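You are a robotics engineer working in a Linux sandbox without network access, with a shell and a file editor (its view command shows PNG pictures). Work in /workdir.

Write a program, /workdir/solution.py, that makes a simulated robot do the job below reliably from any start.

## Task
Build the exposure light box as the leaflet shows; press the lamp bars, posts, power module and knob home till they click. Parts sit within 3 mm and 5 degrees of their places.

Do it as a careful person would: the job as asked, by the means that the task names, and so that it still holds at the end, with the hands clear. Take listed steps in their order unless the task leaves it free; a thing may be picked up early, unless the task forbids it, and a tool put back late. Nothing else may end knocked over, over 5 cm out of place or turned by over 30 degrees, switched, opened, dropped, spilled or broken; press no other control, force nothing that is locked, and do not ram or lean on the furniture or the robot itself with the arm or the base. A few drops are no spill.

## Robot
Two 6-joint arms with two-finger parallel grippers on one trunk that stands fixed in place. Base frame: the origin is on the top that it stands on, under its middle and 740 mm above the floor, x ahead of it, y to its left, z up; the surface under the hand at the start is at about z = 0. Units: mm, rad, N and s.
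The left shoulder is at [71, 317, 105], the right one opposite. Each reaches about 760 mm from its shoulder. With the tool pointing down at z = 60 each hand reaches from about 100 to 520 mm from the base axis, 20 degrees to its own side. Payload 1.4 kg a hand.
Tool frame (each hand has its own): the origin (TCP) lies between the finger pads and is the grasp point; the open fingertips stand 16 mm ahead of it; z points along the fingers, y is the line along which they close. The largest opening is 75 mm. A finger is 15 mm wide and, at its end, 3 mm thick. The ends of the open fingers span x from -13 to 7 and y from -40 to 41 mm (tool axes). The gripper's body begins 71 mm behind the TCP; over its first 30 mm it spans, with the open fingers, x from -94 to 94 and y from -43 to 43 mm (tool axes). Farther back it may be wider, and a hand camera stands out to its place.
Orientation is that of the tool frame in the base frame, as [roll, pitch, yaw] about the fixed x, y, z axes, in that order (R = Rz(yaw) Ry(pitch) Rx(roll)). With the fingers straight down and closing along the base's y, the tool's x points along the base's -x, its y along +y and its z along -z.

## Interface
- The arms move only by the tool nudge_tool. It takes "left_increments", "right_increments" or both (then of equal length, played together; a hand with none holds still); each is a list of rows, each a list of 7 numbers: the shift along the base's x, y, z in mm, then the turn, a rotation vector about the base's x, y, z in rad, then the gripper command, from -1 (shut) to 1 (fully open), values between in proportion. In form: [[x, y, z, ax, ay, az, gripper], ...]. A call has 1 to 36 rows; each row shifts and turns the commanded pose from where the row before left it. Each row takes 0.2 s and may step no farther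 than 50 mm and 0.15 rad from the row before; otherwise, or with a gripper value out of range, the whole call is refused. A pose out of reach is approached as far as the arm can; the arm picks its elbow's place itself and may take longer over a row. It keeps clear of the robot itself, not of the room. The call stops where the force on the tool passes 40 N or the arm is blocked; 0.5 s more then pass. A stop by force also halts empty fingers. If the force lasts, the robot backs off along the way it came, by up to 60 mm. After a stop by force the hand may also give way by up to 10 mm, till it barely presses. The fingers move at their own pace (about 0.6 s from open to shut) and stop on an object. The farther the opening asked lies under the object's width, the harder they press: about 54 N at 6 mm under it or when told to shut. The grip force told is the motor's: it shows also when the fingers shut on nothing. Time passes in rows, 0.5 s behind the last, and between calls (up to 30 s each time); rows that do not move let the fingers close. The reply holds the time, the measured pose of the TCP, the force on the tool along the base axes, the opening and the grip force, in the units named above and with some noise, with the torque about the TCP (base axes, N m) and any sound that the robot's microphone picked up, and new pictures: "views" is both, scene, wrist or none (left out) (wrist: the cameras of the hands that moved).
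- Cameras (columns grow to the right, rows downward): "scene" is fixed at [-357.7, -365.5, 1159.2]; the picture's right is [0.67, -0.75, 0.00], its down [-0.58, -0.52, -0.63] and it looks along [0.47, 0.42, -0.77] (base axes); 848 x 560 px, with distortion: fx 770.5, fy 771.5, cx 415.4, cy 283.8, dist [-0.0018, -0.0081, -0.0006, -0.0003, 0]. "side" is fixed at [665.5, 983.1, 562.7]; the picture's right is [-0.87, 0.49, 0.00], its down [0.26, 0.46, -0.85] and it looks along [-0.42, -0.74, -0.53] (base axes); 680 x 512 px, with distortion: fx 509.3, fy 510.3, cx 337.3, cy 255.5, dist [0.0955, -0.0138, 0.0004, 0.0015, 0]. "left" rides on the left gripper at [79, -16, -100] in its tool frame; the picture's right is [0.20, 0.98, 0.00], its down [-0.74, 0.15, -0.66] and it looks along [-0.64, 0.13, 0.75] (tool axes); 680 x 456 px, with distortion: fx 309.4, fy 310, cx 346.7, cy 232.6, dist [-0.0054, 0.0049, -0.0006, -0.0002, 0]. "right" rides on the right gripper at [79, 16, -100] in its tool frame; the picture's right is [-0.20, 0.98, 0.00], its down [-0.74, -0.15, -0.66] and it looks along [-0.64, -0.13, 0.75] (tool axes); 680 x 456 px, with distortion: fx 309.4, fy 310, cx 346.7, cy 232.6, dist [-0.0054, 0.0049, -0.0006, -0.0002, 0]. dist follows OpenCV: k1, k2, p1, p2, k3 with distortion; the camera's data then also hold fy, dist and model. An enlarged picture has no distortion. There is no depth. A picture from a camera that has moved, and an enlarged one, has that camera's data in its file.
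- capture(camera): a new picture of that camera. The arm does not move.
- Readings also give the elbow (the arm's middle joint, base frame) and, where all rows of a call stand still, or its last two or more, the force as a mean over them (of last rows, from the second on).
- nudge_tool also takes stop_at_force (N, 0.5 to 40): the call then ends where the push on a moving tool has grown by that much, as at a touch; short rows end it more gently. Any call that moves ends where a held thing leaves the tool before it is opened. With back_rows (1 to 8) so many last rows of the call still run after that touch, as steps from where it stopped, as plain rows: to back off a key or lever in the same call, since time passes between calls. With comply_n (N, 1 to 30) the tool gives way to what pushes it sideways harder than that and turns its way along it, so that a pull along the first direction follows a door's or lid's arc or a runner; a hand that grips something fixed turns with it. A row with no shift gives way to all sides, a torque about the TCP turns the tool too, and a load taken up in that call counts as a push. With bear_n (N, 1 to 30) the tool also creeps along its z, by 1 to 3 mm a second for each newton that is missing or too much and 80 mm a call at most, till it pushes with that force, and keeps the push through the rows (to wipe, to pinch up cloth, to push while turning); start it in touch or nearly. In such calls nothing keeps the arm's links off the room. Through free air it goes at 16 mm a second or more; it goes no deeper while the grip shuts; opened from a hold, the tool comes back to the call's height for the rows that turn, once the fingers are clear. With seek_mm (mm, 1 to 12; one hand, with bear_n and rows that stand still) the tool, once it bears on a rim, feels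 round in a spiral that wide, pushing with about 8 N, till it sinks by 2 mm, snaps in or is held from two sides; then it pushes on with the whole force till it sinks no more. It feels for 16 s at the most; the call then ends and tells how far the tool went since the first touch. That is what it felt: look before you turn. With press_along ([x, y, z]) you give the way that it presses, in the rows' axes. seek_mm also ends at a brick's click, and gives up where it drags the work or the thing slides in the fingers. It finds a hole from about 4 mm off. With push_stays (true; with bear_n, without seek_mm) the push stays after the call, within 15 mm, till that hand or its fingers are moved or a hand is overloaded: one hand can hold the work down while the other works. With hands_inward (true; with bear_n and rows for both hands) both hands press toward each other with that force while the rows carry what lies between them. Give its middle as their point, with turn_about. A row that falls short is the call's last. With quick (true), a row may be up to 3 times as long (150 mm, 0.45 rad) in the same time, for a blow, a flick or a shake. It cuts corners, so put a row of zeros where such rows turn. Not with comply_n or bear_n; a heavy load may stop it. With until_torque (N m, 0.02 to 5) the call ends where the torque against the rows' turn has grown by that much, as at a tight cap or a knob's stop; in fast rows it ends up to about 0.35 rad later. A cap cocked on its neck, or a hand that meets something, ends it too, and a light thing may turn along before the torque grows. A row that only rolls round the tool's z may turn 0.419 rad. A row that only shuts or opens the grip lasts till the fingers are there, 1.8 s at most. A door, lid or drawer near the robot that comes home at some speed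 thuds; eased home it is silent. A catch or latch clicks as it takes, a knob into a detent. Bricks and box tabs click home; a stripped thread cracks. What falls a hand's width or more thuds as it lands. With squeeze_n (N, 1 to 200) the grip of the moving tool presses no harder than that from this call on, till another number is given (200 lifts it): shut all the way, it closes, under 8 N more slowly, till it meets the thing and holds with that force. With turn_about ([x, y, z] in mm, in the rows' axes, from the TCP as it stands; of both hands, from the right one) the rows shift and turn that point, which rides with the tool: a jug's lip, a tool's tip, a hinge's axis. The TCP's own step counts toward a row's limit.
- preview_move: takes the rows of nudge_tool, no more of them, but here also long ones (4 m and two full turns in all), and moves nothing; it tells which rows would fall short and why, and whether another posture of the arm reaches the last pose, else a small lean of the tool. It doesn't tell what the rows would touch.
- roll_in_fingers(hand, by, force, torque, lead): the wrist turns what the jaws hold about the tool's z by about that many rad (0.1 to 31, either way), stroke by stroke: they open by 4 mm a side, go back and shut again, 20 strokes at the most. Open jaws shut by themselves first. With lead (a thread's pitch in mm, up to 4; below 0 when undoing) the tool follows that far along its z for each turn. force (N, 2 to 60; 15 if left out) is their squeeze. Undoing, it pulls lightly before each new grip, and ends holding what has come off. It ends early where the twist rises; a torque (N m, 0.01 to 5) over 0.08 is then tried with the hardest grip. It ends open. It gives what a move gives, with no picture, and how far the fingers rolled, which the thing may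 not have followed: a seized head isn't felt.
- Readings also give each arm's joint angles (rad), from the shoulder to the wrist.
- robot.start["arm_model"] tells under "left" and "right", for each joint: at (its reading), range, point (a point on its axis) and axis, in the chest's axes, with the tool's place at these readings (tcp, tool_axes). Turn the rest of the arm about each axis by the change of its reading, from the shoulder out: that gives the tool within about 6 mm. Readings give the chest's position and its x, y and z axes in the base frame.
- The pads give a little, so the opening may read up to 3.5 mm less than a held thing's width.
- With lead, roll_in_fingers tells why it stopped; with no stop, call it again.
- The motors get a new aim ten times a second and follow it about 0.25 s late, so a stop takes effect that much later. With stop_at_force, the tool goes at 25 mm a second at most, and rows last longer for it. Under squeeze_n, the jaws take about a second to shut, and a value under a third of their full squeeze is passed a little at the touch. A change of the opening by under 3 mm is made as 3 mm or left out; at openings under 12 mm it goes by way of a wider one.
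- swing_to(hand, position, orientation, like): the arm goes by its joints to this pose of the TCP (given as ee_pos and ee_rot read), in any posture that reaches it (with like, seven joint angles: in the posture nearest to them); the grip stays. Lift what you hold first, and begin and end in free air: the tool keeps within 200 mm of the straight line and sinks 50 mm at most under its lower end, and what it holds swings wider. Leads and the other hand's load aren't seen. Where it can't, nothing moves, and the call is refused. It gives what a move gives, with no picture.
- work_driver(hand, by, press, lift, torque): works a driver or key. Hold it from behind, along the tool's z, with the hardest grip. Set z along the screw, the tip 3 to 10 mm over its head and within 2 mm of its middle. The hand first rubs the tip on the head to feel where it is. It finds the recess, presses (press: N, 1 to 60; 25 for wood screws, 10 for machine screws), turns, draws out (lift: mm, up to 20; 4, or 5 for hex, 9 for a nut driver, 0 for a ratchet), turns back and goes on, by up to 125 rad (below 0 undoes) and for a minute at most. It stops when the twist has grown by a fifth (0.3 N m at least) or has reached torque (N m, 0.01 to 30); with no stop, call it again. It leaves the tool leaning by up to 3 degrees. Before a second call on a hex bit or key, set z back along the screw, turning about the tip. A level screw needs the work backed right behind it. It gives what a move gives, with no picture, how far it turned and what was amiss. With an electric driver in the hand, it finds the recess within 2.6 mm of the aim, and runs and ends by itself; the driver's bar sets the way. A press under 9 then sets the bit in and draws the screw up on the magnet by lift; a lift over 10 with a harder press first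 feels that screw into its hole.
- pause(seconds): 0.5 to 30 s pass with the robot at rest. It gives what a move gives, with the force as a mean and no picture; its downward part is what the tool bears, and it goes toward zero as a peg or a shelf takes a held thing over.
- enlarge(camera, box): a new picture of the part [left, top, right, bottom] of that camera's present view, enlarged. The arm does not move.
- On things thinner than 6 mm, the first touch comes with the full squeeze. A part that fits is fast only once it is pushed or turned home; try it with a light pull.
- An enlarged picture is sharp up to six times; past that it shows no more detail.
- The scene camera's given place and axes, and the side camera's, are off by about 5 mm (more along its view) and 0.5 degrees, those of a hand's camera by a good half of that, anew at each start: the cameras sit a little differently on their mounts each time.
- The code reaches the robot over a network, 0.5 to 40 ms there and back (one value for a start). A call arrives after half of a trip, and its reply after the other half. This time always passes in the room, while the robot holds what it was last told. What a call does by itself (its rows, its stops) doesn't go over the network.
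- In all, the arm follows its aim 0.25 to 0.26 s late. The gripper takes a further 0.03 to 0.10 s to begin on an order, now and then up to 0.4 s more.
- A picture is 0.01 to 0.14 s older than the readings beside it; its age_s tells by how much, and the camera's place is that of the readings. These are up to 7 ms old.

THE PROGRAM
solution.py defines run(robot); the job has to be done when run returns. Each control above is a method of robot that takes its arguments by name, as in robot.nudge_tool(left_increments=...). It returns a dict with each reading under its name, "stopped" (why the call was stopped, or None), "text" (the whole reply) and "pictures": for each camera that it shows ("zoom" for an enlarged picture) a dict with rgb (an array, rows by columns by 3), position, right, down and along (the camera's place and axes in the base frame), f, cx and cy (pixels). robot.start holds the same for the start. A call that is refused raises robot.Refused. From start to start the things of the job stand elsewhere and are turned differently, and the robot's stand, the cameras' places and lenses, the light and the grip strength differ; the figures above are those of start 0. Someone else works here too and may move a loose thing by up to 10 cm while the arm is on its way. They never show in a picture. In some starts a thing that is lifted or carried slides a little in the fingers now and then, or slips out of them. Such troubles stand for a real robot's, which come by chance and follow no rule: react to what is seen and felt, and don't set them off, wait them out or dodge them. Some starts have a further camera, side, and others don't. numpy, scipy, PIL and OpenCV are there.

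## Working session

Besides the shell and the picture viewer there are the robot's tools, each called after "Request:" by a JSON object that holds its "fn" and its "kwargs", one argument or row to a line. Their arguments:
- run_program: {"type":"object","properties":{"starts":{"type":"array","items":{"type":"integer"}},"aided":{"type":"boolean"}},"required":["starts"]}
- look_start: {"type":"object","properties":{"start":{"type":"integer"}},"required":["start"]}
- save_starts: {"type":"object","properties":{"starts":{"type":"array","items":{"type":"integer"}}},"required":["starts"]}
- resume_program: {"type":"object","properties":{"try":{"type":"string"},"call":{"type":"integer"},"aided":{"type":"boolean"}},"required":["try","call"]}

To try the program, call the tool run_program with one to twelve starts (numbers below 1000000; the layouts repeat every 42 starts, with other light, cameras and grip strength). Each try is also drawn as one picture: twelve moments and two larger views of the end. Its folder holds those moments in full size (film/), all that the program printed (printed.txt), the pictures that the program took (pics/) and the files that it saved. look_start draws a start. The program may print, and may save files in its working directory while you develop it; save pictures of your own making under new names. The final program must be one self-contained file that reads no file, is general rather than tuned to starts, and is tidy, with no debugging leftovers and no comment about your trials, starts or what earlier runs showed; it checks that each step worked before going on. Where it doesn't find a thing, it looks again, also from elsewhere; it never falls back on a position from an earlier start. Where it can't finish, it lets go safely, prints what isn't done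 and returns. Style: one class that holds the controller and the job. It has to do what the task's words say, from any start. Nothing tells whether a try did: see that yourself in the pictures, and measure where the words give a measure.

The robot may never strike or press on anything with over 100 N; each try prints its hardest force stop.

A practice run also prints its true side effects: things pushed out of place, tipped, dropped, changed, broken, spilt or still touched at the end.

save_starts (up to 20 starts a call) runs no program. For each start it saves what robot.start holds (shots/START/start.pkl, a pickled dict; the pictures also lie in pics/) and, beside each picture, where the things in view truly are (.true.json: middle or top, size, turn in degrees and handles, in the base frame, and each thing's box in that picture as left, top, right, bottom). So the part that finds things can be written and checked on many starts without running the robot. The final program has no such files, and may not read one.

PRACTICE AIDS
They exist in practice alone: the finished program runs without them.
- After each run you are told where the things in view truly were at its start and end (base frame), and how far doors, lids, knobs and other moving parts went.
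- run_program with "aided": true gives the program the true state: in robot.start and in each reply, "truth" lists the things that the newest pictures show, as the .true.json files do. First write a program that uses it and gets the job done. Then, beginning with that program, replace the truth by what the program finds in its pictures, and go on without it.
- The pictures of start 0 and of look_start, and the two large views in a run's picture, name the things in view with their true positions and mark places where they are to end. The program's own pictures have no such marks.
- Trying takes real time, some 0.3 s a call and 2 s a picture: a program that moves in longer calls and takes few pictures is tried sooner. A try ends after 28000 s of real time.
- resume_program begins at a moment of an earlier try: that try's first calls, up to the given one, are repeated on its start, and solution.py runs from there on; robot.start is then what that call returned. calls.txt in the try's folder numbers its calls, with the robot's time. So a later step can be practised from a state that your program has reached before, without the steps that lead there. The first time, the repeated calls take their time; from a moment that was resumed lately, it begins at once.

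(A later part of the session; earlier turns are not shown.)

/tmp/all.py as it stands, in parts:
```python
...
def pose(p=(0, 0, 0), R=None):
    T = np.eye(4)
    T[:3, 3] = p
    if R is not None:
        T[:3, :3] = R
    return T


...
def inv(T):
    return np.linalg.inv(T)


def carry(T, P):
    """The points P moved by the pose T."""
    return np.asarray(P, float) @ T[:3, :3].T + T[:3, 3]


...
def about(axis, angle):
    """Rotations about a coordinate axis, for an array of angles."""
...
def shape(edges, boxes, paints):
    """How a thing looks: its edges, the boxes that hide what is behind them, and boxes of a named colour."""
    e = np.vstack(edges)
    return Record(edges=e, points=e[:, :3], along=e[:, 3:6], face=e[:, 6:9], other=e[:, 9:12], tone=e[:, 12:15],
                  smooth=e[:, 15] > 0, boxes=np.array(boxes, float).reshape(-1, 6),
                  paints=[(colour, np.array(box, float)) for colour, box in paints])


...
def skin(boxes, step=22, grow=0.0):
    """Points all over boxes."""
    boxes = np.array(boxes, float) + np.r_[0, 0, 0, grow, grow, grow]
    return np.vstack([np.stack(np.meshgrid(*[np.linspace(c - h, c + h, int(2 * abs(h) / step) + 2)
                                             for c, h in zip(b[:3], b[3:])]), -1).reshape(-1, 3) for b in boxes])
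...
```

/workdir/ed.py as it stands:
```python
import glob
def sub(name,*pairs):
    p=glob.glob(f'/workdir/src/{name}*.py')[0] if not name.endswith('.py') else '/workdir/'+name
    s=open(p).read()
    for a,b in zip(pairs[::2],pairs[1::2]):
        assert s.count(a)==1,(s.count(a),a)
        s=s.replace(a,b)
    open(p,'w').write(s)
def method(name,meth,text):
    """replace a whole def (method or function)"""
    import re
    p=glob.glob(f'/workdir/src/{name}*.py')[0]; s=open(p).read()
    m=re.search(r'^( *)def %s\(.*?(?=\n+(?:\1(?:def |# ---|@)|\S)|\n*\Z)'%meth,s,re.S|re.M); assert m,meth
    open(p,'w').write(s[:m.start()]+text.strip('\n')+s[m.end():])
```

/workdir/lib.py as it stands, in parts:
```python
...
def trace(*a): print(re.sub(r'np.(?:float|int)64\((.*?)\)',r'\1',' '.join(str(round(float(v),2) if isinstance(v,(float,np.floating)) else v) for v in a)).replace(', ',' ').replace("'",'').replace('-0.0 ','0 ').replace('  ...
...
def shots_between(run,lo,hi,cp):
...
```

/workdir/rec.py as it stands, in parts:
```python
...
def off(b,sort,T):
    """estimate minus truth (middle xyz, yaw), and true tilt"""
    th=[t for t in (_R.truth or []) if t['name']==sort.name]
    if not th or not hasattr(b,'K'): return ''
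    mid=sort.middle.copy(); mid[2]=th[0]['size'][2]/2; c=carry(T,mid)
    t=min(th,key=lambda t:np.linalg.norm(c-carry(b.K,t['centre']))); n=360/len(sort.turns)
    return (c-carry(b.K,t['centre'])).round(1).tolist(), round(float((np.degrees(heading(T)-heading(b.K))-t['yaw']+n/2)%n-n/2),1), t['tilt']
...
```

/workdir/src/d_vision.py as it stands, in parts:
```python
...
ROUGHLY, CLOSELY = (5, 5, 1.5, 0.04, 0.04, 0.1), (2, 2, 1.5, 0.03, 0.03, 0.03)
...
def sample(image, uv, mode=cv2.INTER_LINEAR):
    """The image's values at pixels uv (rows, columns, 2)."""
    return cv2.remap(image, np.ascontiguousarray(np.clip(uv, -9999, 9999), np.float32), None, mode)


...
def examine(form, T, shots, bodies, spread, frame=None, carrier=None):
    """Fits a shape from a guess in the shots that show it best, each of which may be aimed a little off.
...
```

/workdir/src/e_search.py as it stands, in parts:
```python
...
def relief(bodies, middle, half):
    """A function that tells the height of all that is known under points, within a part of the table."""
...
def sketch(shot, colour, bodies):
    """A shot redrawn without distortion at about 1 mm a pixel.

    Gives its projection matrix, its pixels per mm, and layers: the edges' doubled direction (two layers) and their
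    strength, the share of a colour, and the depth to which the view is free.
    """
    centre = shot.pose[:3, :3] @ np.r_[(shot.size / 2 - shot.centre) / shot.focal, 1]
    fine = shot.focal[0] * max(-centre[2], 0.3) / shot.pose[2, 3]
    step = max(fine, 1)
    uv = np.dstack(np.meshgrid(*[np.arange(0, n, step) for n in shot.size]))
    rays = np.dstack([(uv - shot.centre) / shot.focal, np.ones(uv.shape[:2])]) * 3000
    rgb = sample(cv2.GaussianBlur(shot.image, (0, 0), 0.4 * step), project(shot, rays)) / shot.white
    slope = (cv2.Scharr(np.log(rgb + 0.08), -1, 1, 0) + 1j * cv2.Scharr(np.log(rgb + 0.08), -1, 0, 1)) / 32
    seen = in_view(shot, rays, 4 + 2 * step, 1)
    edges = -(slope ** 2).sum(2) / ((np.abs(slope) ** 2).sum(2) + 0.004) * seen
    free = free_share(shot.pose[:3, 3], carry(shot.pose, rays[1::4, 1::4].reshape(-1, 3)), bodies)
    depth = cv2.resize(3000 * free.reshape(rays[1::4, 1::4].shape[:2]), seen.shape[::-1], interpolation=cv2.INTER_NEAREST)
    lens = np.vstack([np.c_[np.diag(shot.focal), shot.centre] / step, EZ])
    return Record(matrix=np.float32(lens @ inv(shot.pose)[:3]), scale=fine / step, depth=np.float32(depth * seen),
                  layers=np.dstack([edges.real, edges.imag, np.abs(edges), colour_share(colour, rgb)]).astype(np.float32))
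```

View /workdir/m1.png

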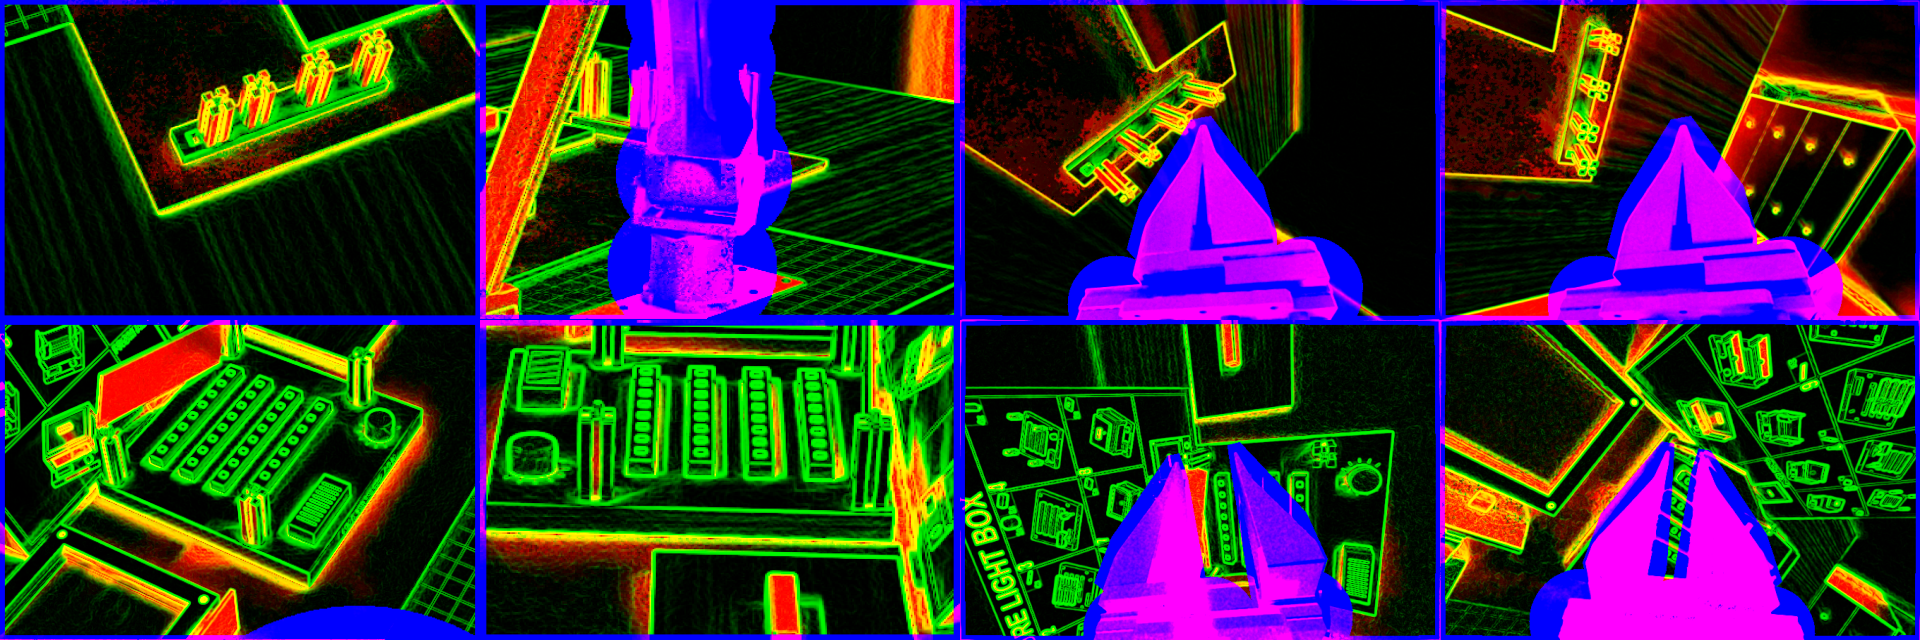

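```bash
cd /workdir && cat >> src/e_search.py <<'E'


def glimpse(view, layers, P):
    """A sketch's layers at points P (rows, columns, 3), with nothing where it doesn't see them; also their pixels."""
    h = P.reshape(-1, 3) @ view.matrix[:, :3].T + view.matrix[:, 3]
    uv, depth = (h[:, :2] / np.maximum(h[:, 2:], 1)).reshape(*P.shape[:2], 2), h[:, 2].reshape(P.shape[:2])
    seen = (depth > 25) & (depth < sample(view.depth, uv, cv2.INTER_NEAREST) + 12)
    return sample(layers, uv) * seen[..., None], uv.view(np.complex64)[..., 0], seen


def judge(form, views, height, blur, random):
    """A function that scores many poses of a shape at once by sketches, blurred by so many mm."""
    spacing = np.linalg.norm(np.diff(form.points, axis=0, append=0), axis=1).clip(0, 4) * (1 - 0.5 * form.smooth)
    some = random.choice(len(spacing), 48 if blur > 2 else 120, p=spacing / spacing.sum())
    boxes = np.array([box for colour, box in form.paints if colour == form.paints[0][0]])
    boxes = boxes[np.arange(24) % len(boxes)]
    inside = boxes[:, :3] + boxes[:, 3:] * random.permuted(np.linspace([-0.85] * 3, 0.85, 24), axis=0)
    points = np.float32(np.vstack([inside, form.points[some], form.points[some] + form.along[some]]))
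    stacks = []
    for view in views:
        layers = cv2.GaussianBlur(view.layers, (0, 0), max(blur * view.scale, 0.6))
        stacks.append(np.dstack([layers[..., :2] / (layers[..., 2:3] + 0.4 / blur),
                                 np.minimum(layers[..., 3], 0.7) - 0.3]))

    def score(T):
        R, shift = np.float32(T[:, :3, :3]), np.float32(T[:, None, :3, 3])
        P = points @ R.swapaxes(1, 2) + shift
        total, weight = 0, 0.3
        for view, layers in zip(views, stacks):
            values, at, seen = glimpse(view, layers, P)
            eye = ((np.float32(view.eye) - shift) @ R)[:, 0]
            a, b = (eye @ n[some].T > (n * form.points)[some].sum(1) for n in (form.face, form.other))
            shown = (a ^ b) + 0.5 * (a & b & ~form.smooth[some])
            rim = slice(24, 24 + len(some))
            along = (at[:, rim.stop:] - at[:, rim]) ** 2
            edges = (values[:, rim, 0] * along.real + values[:, rim, 1] * along.imag) / (np.abs(along) + 0.01)
            total += (edges * shown).sum(1) / (shown.sum(1) + 1) + 1.5 * values[:, :24, 2].mean(1)
            weight += seen.mean(1)
        return total / np.sqrt(weight) - 3 * (P[:, :24, 2] < height(P[:, :24]) - 1).mean(1)

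    return lambda T: np.concatenate([score(T[i:i + 2000]) for i in range(0, len(T), 2000)])


def rummage(sort, shots, bodies, middle, half, random):
    """The likeliest poses of a part that may lie any way up, on or against anything, in a part of the table."""
    form, height = sort.form, relief(bodies, middle, half)
    views = [sketch(shot, form.paints[0][0], bodies) for shot in shots]
    spots = np.float32(random.uniform(-1, 1, (400, 500, 3)) * (*half, 0) + (*middle, 0))
    spots[..., 2] = height(spots) + random.exponential(20, spots.shape[:2])
    looks = [glimpse(view, view.layers, spots) for view in views]
    odds = (sum(values[..., 3] for values, _, _ in looks) / (sum(seen for _, _, seen in looks) + 0.5)).ravel() ** 5 + 1e-9

    n = 16000
    lean = random.normal(size=(n, 3)) * random.choice((0, 0.15, 0.6), (n, 1))
    R = (Rotation.from_rotvec(lean).as_matrix() @ about(2, random.uniform(-np.pi, np.pi, n))
         @ random.choice(sort.rests, n)[:, :3, :3])
    T, anchors = np.tile(np.eye(4), (n, 1, 1)), skin([form.paints[0][1] * (1, 1, 1, 0.5, 0.5, 0.5)], 5)
    T[:, :3, :3] = R
    T[:, :3, 3] = (random.choice(spots.reshape(-1, 3), n, p=odds / odds.sum())
                   - (R @ random.choice(anchors, n)[..., None])[..., 0])
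    arms = np.sqrt(((sort.skin - sort.middle) ** 2).mean(0) @ (1 - np.eye(3)))
    for blur, keep, rounds in ((6, 120, 3), (3, 40, 5), (1.5, 14, 6)):
        score = judge(form, views, height, blur, random)
        T = distinct(sort, T[np.argsort(-score(T))], keep, 2 * blur)
        for scatter in np.geomspace(blur, blur / 3, rounds):
            d = random.normal(size=(len(T), 24, 6)) * scatter / np.r_[1, 1, 1, arms] * (np.arange(24)[:, None] > 0)
            steps = np.tile(np.eye(4), (len(T), 24, 1, 1))
            steps[..., :3, :3] = Rotation.from_rotvec(d[..., 3:].reshape(-1, 3)).as_matrix().reshape(len(T), 24, 3, 3)
            steps[..., :3, 3] = d[..., :3] + sort.middle - steps[..., :3, :3] @ sort.middle
            tries = T[:, None] @ steps
            T = tries[np.arange(len(T)), score(tries.reshape(-1, 4, 4)).reshape(len(T), 24).argmax(1)]
    T = distinct(sort, T[np.argsort(-score(T))], 8, 6)
    return list(zip(score(T), T))


def distinct(sort, poses, count, apart):
    """The first so many poses in which a part fills space differently by some mm."""
    spread = np.sqrt(((sort.skin - sort.middle) ** 2).mean(0))
    R, kept = poses[:, :3, :3], []
    marks = np.c_[R @ sort.middle + poses[:, :3, 3], (R * spread @ R.swapaxes(1, 2)).reshape(-1, 9)]
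    left = np.arange(len(poses))
    while len(left) and len(kept) < count:
        kept.append(left[0])
        left = left[np.linalg.norm(marks[left] - marks[left[0]], axis=1) > apart]
    return poses[kept]
E
python3 - <<'E'
from ed import *
sub('e_search',"    return Record(matrix=np.float32(lens @ inv(shot.pose)[:3]), scale=fine / step, depth=np.float32(depth * seen),","    return Record(matrix=np.float32(lens @ inv(shot.pose)[:3]), eye=shot.pose[:3, 3], scale=fine / step,\n                  depth=np.float32(depth * seen),")
E
cat > t55.py <<'E'
from lib import *
import time,sys
def test(run,lo,hi,cp,name,half=(200,200),middle=None,all=False):
    b,S=shots_between(run,lo,hi,cp); t=time.time(); sort=next(k for k in b.kinds if k.name==name)
    P=[p for p in b.parts if p.kind is sort] if all else [b.in_work]
    if middle is None: middle=P[0].pose[:2,3]
    bodies=b.bodies(*P); F=rummage(sort,S,bodies,middle,half,np.random.default_rng(0)); trace(run,name,len(S),'shots',time.time()-t)
    for sc,T in F[:len(P)+2]:
        f=examine(sort.form,T,S,bodies,CLOSELY); trace('  ',sc,carry(T,sort.middle).round(),T[2,:3],off(b,sort,T),'fit',f.share,f.colour,round(f.evidence),off(b,sort,f.pose))
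if __name__=='__main__':
    test('026_start46',405,411,400,'corner post'); test('026_start46',413,420,400,'corner post')
    test('026_start44',880,887,834,'long wall',middle=(0,80)); test('026_start44',889,896,834,'long wall',middle=(0,80))
    test('026_start44',897,921,834,'long wall',(720,380),(0,-130))
    test('026_start70',188,196,182,'lamp bar')
    test('026_start51',4,60,60,'lamp bar',(720,380),(0,-130),True)
E
python3 t55.py
```

```text
026_start46 corner post 4 shots 1.9
   1.5 [ 403. -165.   60.] [0.03 0.02 1.  ] ([1.0 -0.2 -4.4] 2.1 0) fit 0.77 0.86 40 ([0 0.1 -4.1] 0.5 0)
   1.38 [ 400. -164.   49.] [-0.11  0.08  0.99] ([-1.6 1.1 -15.1] 4.6 0) fit 0.48 0.87 -3 ([-1.3 1.0 -15.3] 2.6 0)
   1.34 [ 405. -166.   52.] [ 0.03 -0.1   0.99] ([3.4 -0.3 -12.5] 17.2 0) fit 0.26 0.88 -39 ([1.4 -0.5 -11.7] 16.4 0)
026_start46 corner post 5 shots 2.23
   1.42 [ 423. -146.  113.] [-0.1   0.24  0.97] ([21.6 19.0 49.2] -6.0 0) fit 0.27 0.7 -52 ([21.5 18.9 49.5] -4.2 0)
   1.41 [ 410. -129.   82.] [-0.09  0.13  0.99] ([15.1 -7.0 30.2] -1.0 0) fit 0.32 0.75 -35 ([11.0 -8.6 30.1] -1.1 0)
   1.4 [ 410. -135.   83.] [ 0.16 -0.03  0.99] ([8.5 29.8 19.0] 12.4 0) fit 0.28 0.73 -42 ([9.1 29.6 18.8] 12.5 0)
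026_start44 long wall 4 shots 1.8
   1.45 [-134.  -22.   29.] [ 0.02 -0.43  0.9 ] ([155.7 87.8 -11.7] -88.9 0) fit 0.59 0.87 14 ([-128.0 -107.6 -63.6] -87.1 19)
   1.42 [-135.  -23.   30.] [0.07 0.39 0.92] ([155.0 87.5 -10.6] 88.8 0) fit 0.63 0.87 21 ([155.0 86.7 -12.8] 88.0 0)
   1.41 [-137.  -22.   34.] [0.14 0.42 0.9 ] ([153.2 88.1 -6.8] 87.0 0) fit 0.56 0.9 10 ([153.3 88.1 -7.7] 87.0 0)
026_start44 long wall 5 shots 2.34
   2.22 [ 3. 88. 86.] [-0.32  0.    0.95] ([7.8 3.1 -7.5] -0.7 19) fit 0.72 0.88 56 ([8.0 4.1 -7.4] -0.2 19)
   2.17 [-10.  88.  94.] [ 0.38  0.02 -0.92] ([-5.8 3.1 1.0] 3.1 19) fit 0.76 0.89 51 ([-1.5 1.9 1.9] 0.1 19)
   2.1 [13. 92. 78.] [-0.41  0.01  0.91] ([17.0 6.9 -14.7] 5.5 19) fit 0.51 0.82 4 ([17.7 5.7 -13.8] 6.5 19)
026_start44 long wall 14 shots 7.6
   2.18 [-300.  -94.   43.] [-0.05 -0.43  0.9 ] ([-10.0 16.0 2.4] 0.1 0) fit 0.6 0.67 9 ([-10.2 14.0 2.5] 0 0)
   2.13 [-306.  -94.   43.] [-0.03 -0.45  0.89] ([-16.1 16.2 2.0] 1.1 0) fit 0.56 0.76 5 ([-16.2 14.7 2.1] 0.1 0)
   2.02 [43. 97. 59.] [ 0.44 -0.05  0.9 ] ([47.6 12.3 -34.2] 8.8 19) fit 0.53 0.74 5 ([49.5 11.5 -32.5] 9.3 19)
026_start70 lamp bar 5 shots 2.25
   2.2 [549. -76.  12.] [ 0.09  0.99 -0.13] ([3.3 2.2 3.5] -0.9 0) fit 0.48 0.84 -4 ([4.7 2.5 3.6] -1.3 0)
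   2.1 [550. -74.   8.] [ 0.01 -1.    0.01] ([4.2 4.4 0.1] -0.2 0) fit 0.55 0.89 8 ([3.4 4.3 -0.2] -0.3 0)
   2.1 [546. -80.  11.] [-0.04  1.    0.09] ([-0.1 -1.8 3.2] -0.8 0) fit 0.71 0.92 40 ([0.4 -1.3 3.8] -0.3 0)
026_start51 lamp bar 30 shots 14.23
   3.57 [258. -75.  19.] [0.05 0.85 0.53] ([9.0 2.0 2.1] 1.1 0) fit 0.55 0.9 7 ([10.4 2.3 2.5] 1.4 0)
   3.51 [249. -75.  19.] [-0.04  0.9  -0.43] ([-0.3 2.5 2.0] 1.6 0) fit 0.4 0.87 -16 ([-0.8 2.7 1.5] 1.6 0)
   3.5 [243. -74.  20.] [-0.02 -0.81  0.59] ([-6.5 3.1 2.6] 1.7 0) fit 0.53 0.89 4 ([-5.7 2.2 2.2] 1.1 0)
   3.33 [264. -75.  20.] [-0.02  0.88 -0.48] ([14.8 2.4 2.7] 0.4 0) fit 0.39 0.87 -17 ([14.4 2.5 2.1] 0.7 0)
```

```bash
cd /workdir && ls && wc -l src/*
```

```text
# Notes (keep up to date)
Leaflet order: 4 lamp bars; knob+power module; 4 posts; 2 long (black) walls; 2 short (orange) walls; glass top; lid.
shots/0..29 = saved starts (layouts 30..41 not yet seen).  mont.py: python3 mont.py out.png cols width files...
D.pkl
D_019_start3.pkl
D_019_start5.pkl
S.pkl
__pycache__
cal.pkl
colours.pkl
e1.py
e10.py
e11.py
e2.py
e3.py
e4.py
e5.py
e6.py
e7.py
e8.py
e9.py
e_.py
ed.py
final.py
lib.py
m1.png
m2.png
mk.sh
mock.py
mont.py
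o1.txt
o2.txt
obs0.pkl
pics
pv.py
rec.py
resume.txt
runs
shots
solution.py
src
src_bak7
src_bak9
src_patch.py
start0
t1.py
t10.py
t11.py
t12.py
t13.py
t14.py
t15.py
t16.py
t17.py
t18.py
t19.py
t2.py
t20.py
t21.py
t22.py
t23.py
t24.py
t25.py
t26.py
t27.py
t28.py
t29.py
t3.py
t30.py
t31.py
t32.py
t33.py
t34.py
t35.py
t36.py
t37.py
t38.py
t39.py
t4.py
t40.py
t41.py
t42.py
t43.py
t44.py
t45.py
t46.py
t47.py
t48.py
t49.py
t5.py
t50.py
t51.py
t52.py
t53.py
t54.py
t55.py
t6.py
t7.py
t8.py
t9.py
tq.sh
tr.sh
    10 src/_head.py
   219 src/a_geom.py
    99 src/b_shapes.py
   294 src/c_kit.py
   235 src/d_vision.py
   202 src/e_search.py
   204 src/m_class.py
   259 src/n_look.py
    67 src/o_find.py
   120 src/p_plan.py
   191 src/q_handle.py
   144 src/r_fit.py
    83 src/s_job.py
  2127 total
```

```bash
cd /workdir && cat src/_head.py src/a_geom.py src/b_shapes.py
```

```text
import functools
import itertools
from types import SimpleNamespace as Record

import cv2
import numpy as np
from scipy import fft
from scipy.optimize import least_squares, linprog
from scipy.spatial.transform import Rotation

# ---------------------------------------------------------------- poses

EX, EY, EZ = np.eye(3)


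def unit(v):
    return np.asarray(v, float) / (np.linalg.norm(v, axis=-1, keepdims=True) + 1e-12)


def rot(v):
    """Rotation matrix of a rotation vector."""
    return cv2.Rodrigues(np.array(v, float))[0]


def rotvec(R):
    return Rotation.from_matrix(np.array(R)[..., :3, :3]).as_rotvec()


def pose(p=(0, 0, 0), R=None):
    T = np.eye(4)
    T[:3, 3] = p
    if R is not None:
        T[:3, :3] = R
    return T


def flat(x, y, z, yaw=0.0):
    return pose((x, y, z), rot(EZ * yaw))


def inv(T):
    return np.linalg.inv(T)


def carry(T, P):
    """The points P moved by the pose T."""
    return np.asarray(P, float) @ T[:3, :3].T + T[:3, 3]


def nudged(T, d):
    """T shifted by d[:3] and turned by d[3:], both in its own axes."""
    return T @ pose(d[:3], rot(d[3:]))


def gap(A, B):
    """Shift and turn from pose A to pose B, in A's axes."""
    D = inv(A) @ B
    return np.concatenate([D[..., :3, 3], rotvec(D)], -1)


def motion(A, B):
    """Shift and turn from pose A to pose B, in the axes that both are given in."""
    return np.r_[B[:3, 3] - A[:3, 3], rotvec(B[:3, :3] @ A[:3, :3].T)]


def shifted(T, d):
    return pose(T[:3, 3] + d, T[:3, :3])


def turned(T, d, pivot):
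    """T shifted by d[:3] and turned by d[3:] about a pivot, all in the axes that T is given in."""
    R = rot(d[3:])
    return pose(pivot + d[:3] - R @ pivot, R) @ T


def heading(T):
    return np.arctan2(T[1, 0], T[0, 0])


# ---------------------------------------------------------------- arms

SIDE = {'left': 1.0, 'right': -1.0}
ARM_FOOT = {h: np.array([60.0, 300.0 * s, 0.0]) for h, s in SIDE.items()}
SHOULDER = np.array([20.0, 0.0, 105.0])
UPPER, FORE, WRIST = 264.0, np.array([245.0, 0.0, 60.0]), 74.0
TCP_FROM_WRIST = np.array([44.0, 0.0, 166.3])
PAD, TIP = EZ * 11, EZ * 16
TOOL_AT_ZERO = np.array([[0.0, 0, 1], [0, 1, 0], [-1, 0, 0]])
JOINT_LOW = np.array([-2.4, -1.536, -1.30, -1.536, -1.536, -2.059])
JOINT_HIGH = np.array([2.4, 2.059, 1.483, 1.536, 1.536, 2.059])
JOINT_AXIS = (2, 1, 1, 1, 2, 0)
HOME = np.array([0, 0.46, -0.29, 1.4, 0, 0])
LINK_WEIGHT = np.array([0.0, 13.7, 9.8, 4.5, 3.5, 7.4])
STIFFNESS = np.array([80.0, 80, 80, 10, 10, 10])
FRICTION_LAG = np.array([2.3, 3.5, 1.5, 1.5, 1, 2]) / 1000
RUN_UP = np.array([14, 7, 7, 10, 22, 22]) / 1000
SWINGS = ((1.1, 1.1), (2.0, 2.0), (0.1, 0.1), (-0.4, 0.7), (0.7, -0.4))
# Expected errors of an arm: joint offsets, sag per N m, the shift and turn of its camera, and those of its foot.
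ARM_SPREAD = np.r_[1e-4, 0.012, 0.012, [0.04] * 3, 1e-5, 0.001, 0.001, [0.006] * 3, [3.0] * 3, [0.005] * 3,
                   12, 12, 3, 0.008, 0.018, 0.02]


def joints_of(hand, angles):
    """The six joints, counted alike for both arms, from the robot's seven readings."""
    a, s = angles, -SIDE[hand]
    return np.array([s * a[0], a[1], a[3] - np.pi / 2, a[4], -s * (a[5] - np.pi / 2), s * a[6]])


def about(axis, angle):
    """Rotations about a coordinate axis, for an array of angles."""
    i, j = (axis + 1) % 3, (axis + 2) % 3
    R = np.zeros(np.shape(angle) + (3, 3))
    R[..., axis, axis] = 1
    R[..., i, i] = R[..., j, j] = np.cos(angle)
    R[..., j, i] = np.sin(angle)
    R[..., i, j] = -R[..., j, i]
    return R


def chain(hand, q):
    """Places and orientations of the six joints, and the tool's pose, for joints q (..., 6)."""
    q = np.asarray(q, float)
    links = (SHOULDER, EZ * UPPER, FORE, EX * WRIST, np.zeros(3), TOOL_AT_ZERO @ TCP_FROM_WRIST)
    R, p = np.eye(3), ARM_FOOT[hand] + np.zeros(q.shape[:-1] + (3,))
    places, turns = [], []
    for j, link in enumerate(links):
        R = R @ about(JOINT_AXIS[j], q[..., j])
        places.append(p)
        turns.append(R)
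        p = p + R @ link
    T = np.zeros(q.shape[:-1] + (4, 4))
    T[..., :3, :3], T[..., :3, 3], T[..., 3, 3] = R @ TOOL_AT_ZERO, p, 1
    return np.stack(places, -2), np.stack(turns, -3), T


def tool_pose(hand, q):
    return chain(hand, q)[2]


def solve_arm(hand, T, offsets=0):
    """Joints for tool poses T (..., 4, 4), and how far they stay from any limit (rad; below 0: out of reach)."""
    R = T[..., :3, :3]
    w = T[..., :3, 3] - R @ TCP_FROM_WRIST - ARM_FOOT[hand]
    q1 = np.arctan2(w[..., 1], w[..., 0])
    M = about(2, -q1) @ R @ TOOL_AT_ZERO.T
    pitch = np.arctan2(-M[..., 2, 0], M[..., 0, 0])
    q5 = np.arcsin(np.clip(M[..., 1, 0], -1, 1))
    q6 = np.arctan2(-M[..., 1, 2], M[..., 1, 1])
    r = np.hypot(w[..., 0], w[..., 1]) - SHOULDER[0] - WRIST * np.cos(pitch)
    z = w[..., 2] - SHOULDER[2] + WRIST * np.sin(pitch)
    fore, rise = np.linalg.norm(FORE), np.arctan2(FORE[2], FORE[0])
    c = (r * r + z * z - UPPER ** 2 - fore ** 2) / (2 * UPPER * fore)
    bend = np.arccos(np.clip(c, -1, 1))
    q2 = np.arctan2(r, z) - np.arctan2(fore * np.sin(bend), UPPER + fore * np.cos(bend))
    q3 = bend + rise - np.pi / 2
    q = np.stack([q1, q2, q3, pitch - q2 - q3, q5, q6], -1) - offsets
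    room = np.minimum(q - JOINT_LOW, JOINT_HIGH - q).min(-1)
    return q, np.minimum(room, 2 * (0.995 - c))


def wrist_radius(q):
    """How far the wrist stands ahead of the first joint's axis, near which the arm can't be steered."""
    wrist = chain('left', q)[0][..., 4, :] - ARM_FOOT['left']
    return wrist[..., 0] * np.cos(q[..., 0]) + wrist[..., 1] * np.sin(q[..., 0])


def joint_axes(turns):
    return np.stack([turns[..., j, :, k] for j, k in enumerate(JOINT_AXIS)], -2)


def jacobian(q):
    """The tool's shift (m) and turn per radian of each joint, in the robot's axes."""
    places, turns, T = chain('left', q)
    axes = joint_axes(turns)
    return np.concatenate([np.cross(axes, T[..., None, :3, 3] - places) / 1000, axes], -1).swapaxes(-1, -2)


def press_lead(q):
    """How far each joint's command must lead it for the fingertips to push down with one newton."""
    places, turns, T = chain('left', q)
    levers = (T[..., :3, :] @ np.r_[PAD, 1])[..., None, :] - places
    return (np.cross(levers / 1000, -EZ) * joint_axes(turns)).sum(-1) / STIFFNESS


def own_weight(q):
    """The torque (N m) that the arm's weight puts on each joint."""
    places, turns, T = chain('left', q)
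    middles = (places + np.concatenate([places[..., 1:, :], T[..., None, :3, 3]], -2)) / 2
    beyond = np.triu(np.ones((6, 6))) * LINK_WEIGHT
    levers = beyond @ middles - beyond.sum(1)[:, None] * places
    return (np.cross(levers / 1000, -EZ) * joint_axes(turns)).sum(-1)


def made_up(error):
    """How far the joints' offsets draw the tool back at home. The robot's readings make up for that."""
    return (tool_pose('left', HOME) - tool_pose('left', HOME + error[:6]))[0, 3]


def true_joints(q, error):
    """Where joints that read q truly stand, given their offsets and their sag per N m."""
    J = jacobian(q)
    ahead = np.linalg.solve(J @ J.swapaxes(-1, -2) + np.eye(6) * 0.02 ** 2, J)[..., 0, :] / 1000
    q = q + error[:6] + made_up(error) * ahead
    return q + error[6:12] * own_weight(q)


def read_joints(q, error):
    read = q - error[:6]
    for _ in range(10):
        read = read + 0.9 * (q - true_joints(read, error))
    return read


def parked(hand, swing=1.1):
    """Joints of an arm that is drawn up and back, and swung out to its own side."""
    return np.array([SIDE[hand] * swing, -0.35, -0.1, 1.35, 0, 0])


def paced(hand, corners, pace):
    """Joints row by row along a path of straight pieces, at most pace mm a row, eased at both ends."""
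    fine = np.vstack([np.linspace(a, b, 24) for a, b in zip(corners, corners[1:])])
    T = tool_pose(hand, fine)
    turn = np.linalg.norm(rotvec(inv(T[:-1]) @ T[1:]), axis=1)
    step = np.maximum(np.linalg.norm(np.diff(T[:, :3, 3], axis=0), axis=1), 330 * turn)
    run = np.r_[0, np.cumsum(np.maximum(step, 220 * np.abs(np.diff(fine, axis=0)).max(1)) + 1e-9)]
    n = int(run[-1] / pace + min(1.9, 4 * run[-1] / pace)) + 1
    speed = np.minimum(np.minimum(np.arange(n), np.arange(n)[::-1]) * 0.35 + 0.35, 1)
    at = np.cumsum(speed) / speed.sum() * run[-1]
    return np.stack([np.interp(at, run, joint) for joint in fine.T], 1)
# ---------------------------------------------------------------- shapes

ANY, DARKER = np.zeros(3), -unit([1, 1, 1])


def edge(a, b, face, other, tone=ANY, step=3.0, trim=1.0, smooth=False):
    """Points along an edge between two faces; tone is the change of colour on leaving the first face."""
    a, b = np.array(a, float), np.array(b, float)
    length = np.linalg.norm(b - a)
    n = max(2, int(length / step + 0.25))
    along = unit(b - a)
    points = a + np.outer(trim + (np.arange(n) + 0.5) / n * (length - 2 * trim), along)
    return np.hstack([points, np.tile(np.r_[along, face, other, tone, smooth], (n, 1))])


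def rim(x, y, z, dx, dy, wall=1, up=1, **how):
    """Edges of a level rectangle: a block's rim (wall 1), a pocket's (-1) or a printed patch's (0)."""
    corners = [np.array([x + i * dx / 2, y + j * dy / 2, z]) for i, j in ((-1, -1), (1, -1), (1, 1), (-1, 1))]
    edges = []
    for a, b in zip(corners, corners[1:] + corners[:1]):
        out = np.cross(unit(b - a), EZ)
        ends = (a, b) if (wall > 0) == (up > 0) else (b, a)
        edges.append(edge(*ends, EZ * up, out * wall, **how))
    return edges


def block(x, y, z0, z1, dx, dy, step=3.0, trim=1.0):
    """The twelve edges of an upright block."""
    edges = rim(x, y, z1, dx, dy, step=step, trim=trim) + rim(x, y, z0, dx, dy, up=-1, step=step, trim=trim)
    for i, j in itertools.product((-1, 1), repeat=2):
        at = (x + i * dx / 2, y + j * dy / 2)
        edges.append(edge((*at, z0), (*at, z1), EX * i, EY * j, step=step, trim=trim))
    return edges


def ring(x, y, z, radius, wall=1, up=1, tone=ANY):
    a = np.linspace(0, 2 * np.pi, int(np.clip(radius * 4, 16, 48)), endpoint=False)
    out = np.c_[np.cos(a), np.sin(a), 0 * a]
    ones = np.ones((len(a), 1))
    return [np.hstack([(x, y, z) + out * radius, np.cross(EZ, out) * wall * up, ones * EZ * up, out * wall,
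                       ones * tone, 0 * ones])]


def barrel(x, y, z0, z1, radius, step=2.0):
    """Lines up a cylinder's side, of which only those on its outline show."""
    n = 48
    out = lambda k: np.array([np.cos(2 * np.pi * k / n), np.sin(2 * np.pi * k / n), 0])
    return [edge((x, y, z0) + out(k) * radius, (x, y, z1) + out(k) * radius, out(k - 0.5), out(k + 0.5),
                 step=step, trim=0.5, smooth=True) for k in range(n)]


def solid(x, y, z0, z1, dx, dy):
    """An upright box as its middle and half sizes."""
    return [x, y, (z0 + z1) / 2, dx / 2, dy / 2, (z1 - z0) / 2]


def shape(edges, boxes, paints):
    """How a thing looks: its edges, the boxes that hide what is behind them, and boxes of a named colour."""
    e = np.vstack(edges)
    return Record(edges=e, points=e[:, :3], along=e[:, 3:6], face=e[:, 6:9], other=e[:, 9:12], tone=e[:, 12:15],
                  smooth=e[:, 15] > 0, boxes=np.array(boxes, float).reshape(-1, 6),
                  paints=[(colour, np.array(box, float)) for colour, box in paints])


def grouped(members):
    """One shape out of several, given as (shape, shift)."""
    return shape([np.c_[f.points + d, f.edges[:, 3:]] for f, d in members],
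                 np.vstack([f.boxes + np.r_[d, 0, 0, 0] for f, d in members]),
                 [(colour, box + np.r_[d, 0, 0, 0]) for f, d in members for colour, box in f.paints])


def box_distance(P, box):
    d = np.abs(P - box[:3]) - box[3:]
    return np.sqrt((np.maximum(d, 0) ** 2).sum(-1)) + np.minimum(d.max(-1), 0)


def body_distance(P, r, bodies, beyond=60.0):
    """For each row of balls (middles P, radii r), the least distance from bodies, given as (pose, boxes)."""
    least = np.full(P.shape[:-1], beyond)
    r = np.broadcast_to(r, least.shape)
    for T, boxes in bodies:
        middles, halves = carry(T, boxes[:, :3]), boxes[:, 3:] @ np.abs(T[:3, :3]).T
        near = P[..., 2] - r < (middles + halves)[:, 2].max() + beyond
        local = carry(inv(T), P[near])
        least[near] = np.min([least[near]] + [box_distance(local, box) - r[near] for box in boxes], 0)
    return least.min(-1, initial=beyond)


def ball_distance(P, r, Q, s):
    """For each row, the least distance between two sets of balls."""
    square = (P * P).sum(-1)[..., None] + (Q * Q).sum(-1)[..., None, :] - 2 * P @ np.swapaxes(Q, -1, -2)
    return (np.sqrt(np.maximum(square, 0)) - r[:, None] - s).min((-1, -2))


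def skin(boxes, step=22, grow=0.0):
    """Points all over boxes."""
    boxes = np.array(boxes, float) + np.r_[0, 0, 0, grow, grow, grow]
    return np.vstack([np.stack(np.meshgrid(*[np.linspace(c - h, c + h, int(2 * abs(h) / step) + 2)
                                             for c, h in zip(b[:3], b[3:])]), -1).reshape(-1, 3) for b in boxes])
```

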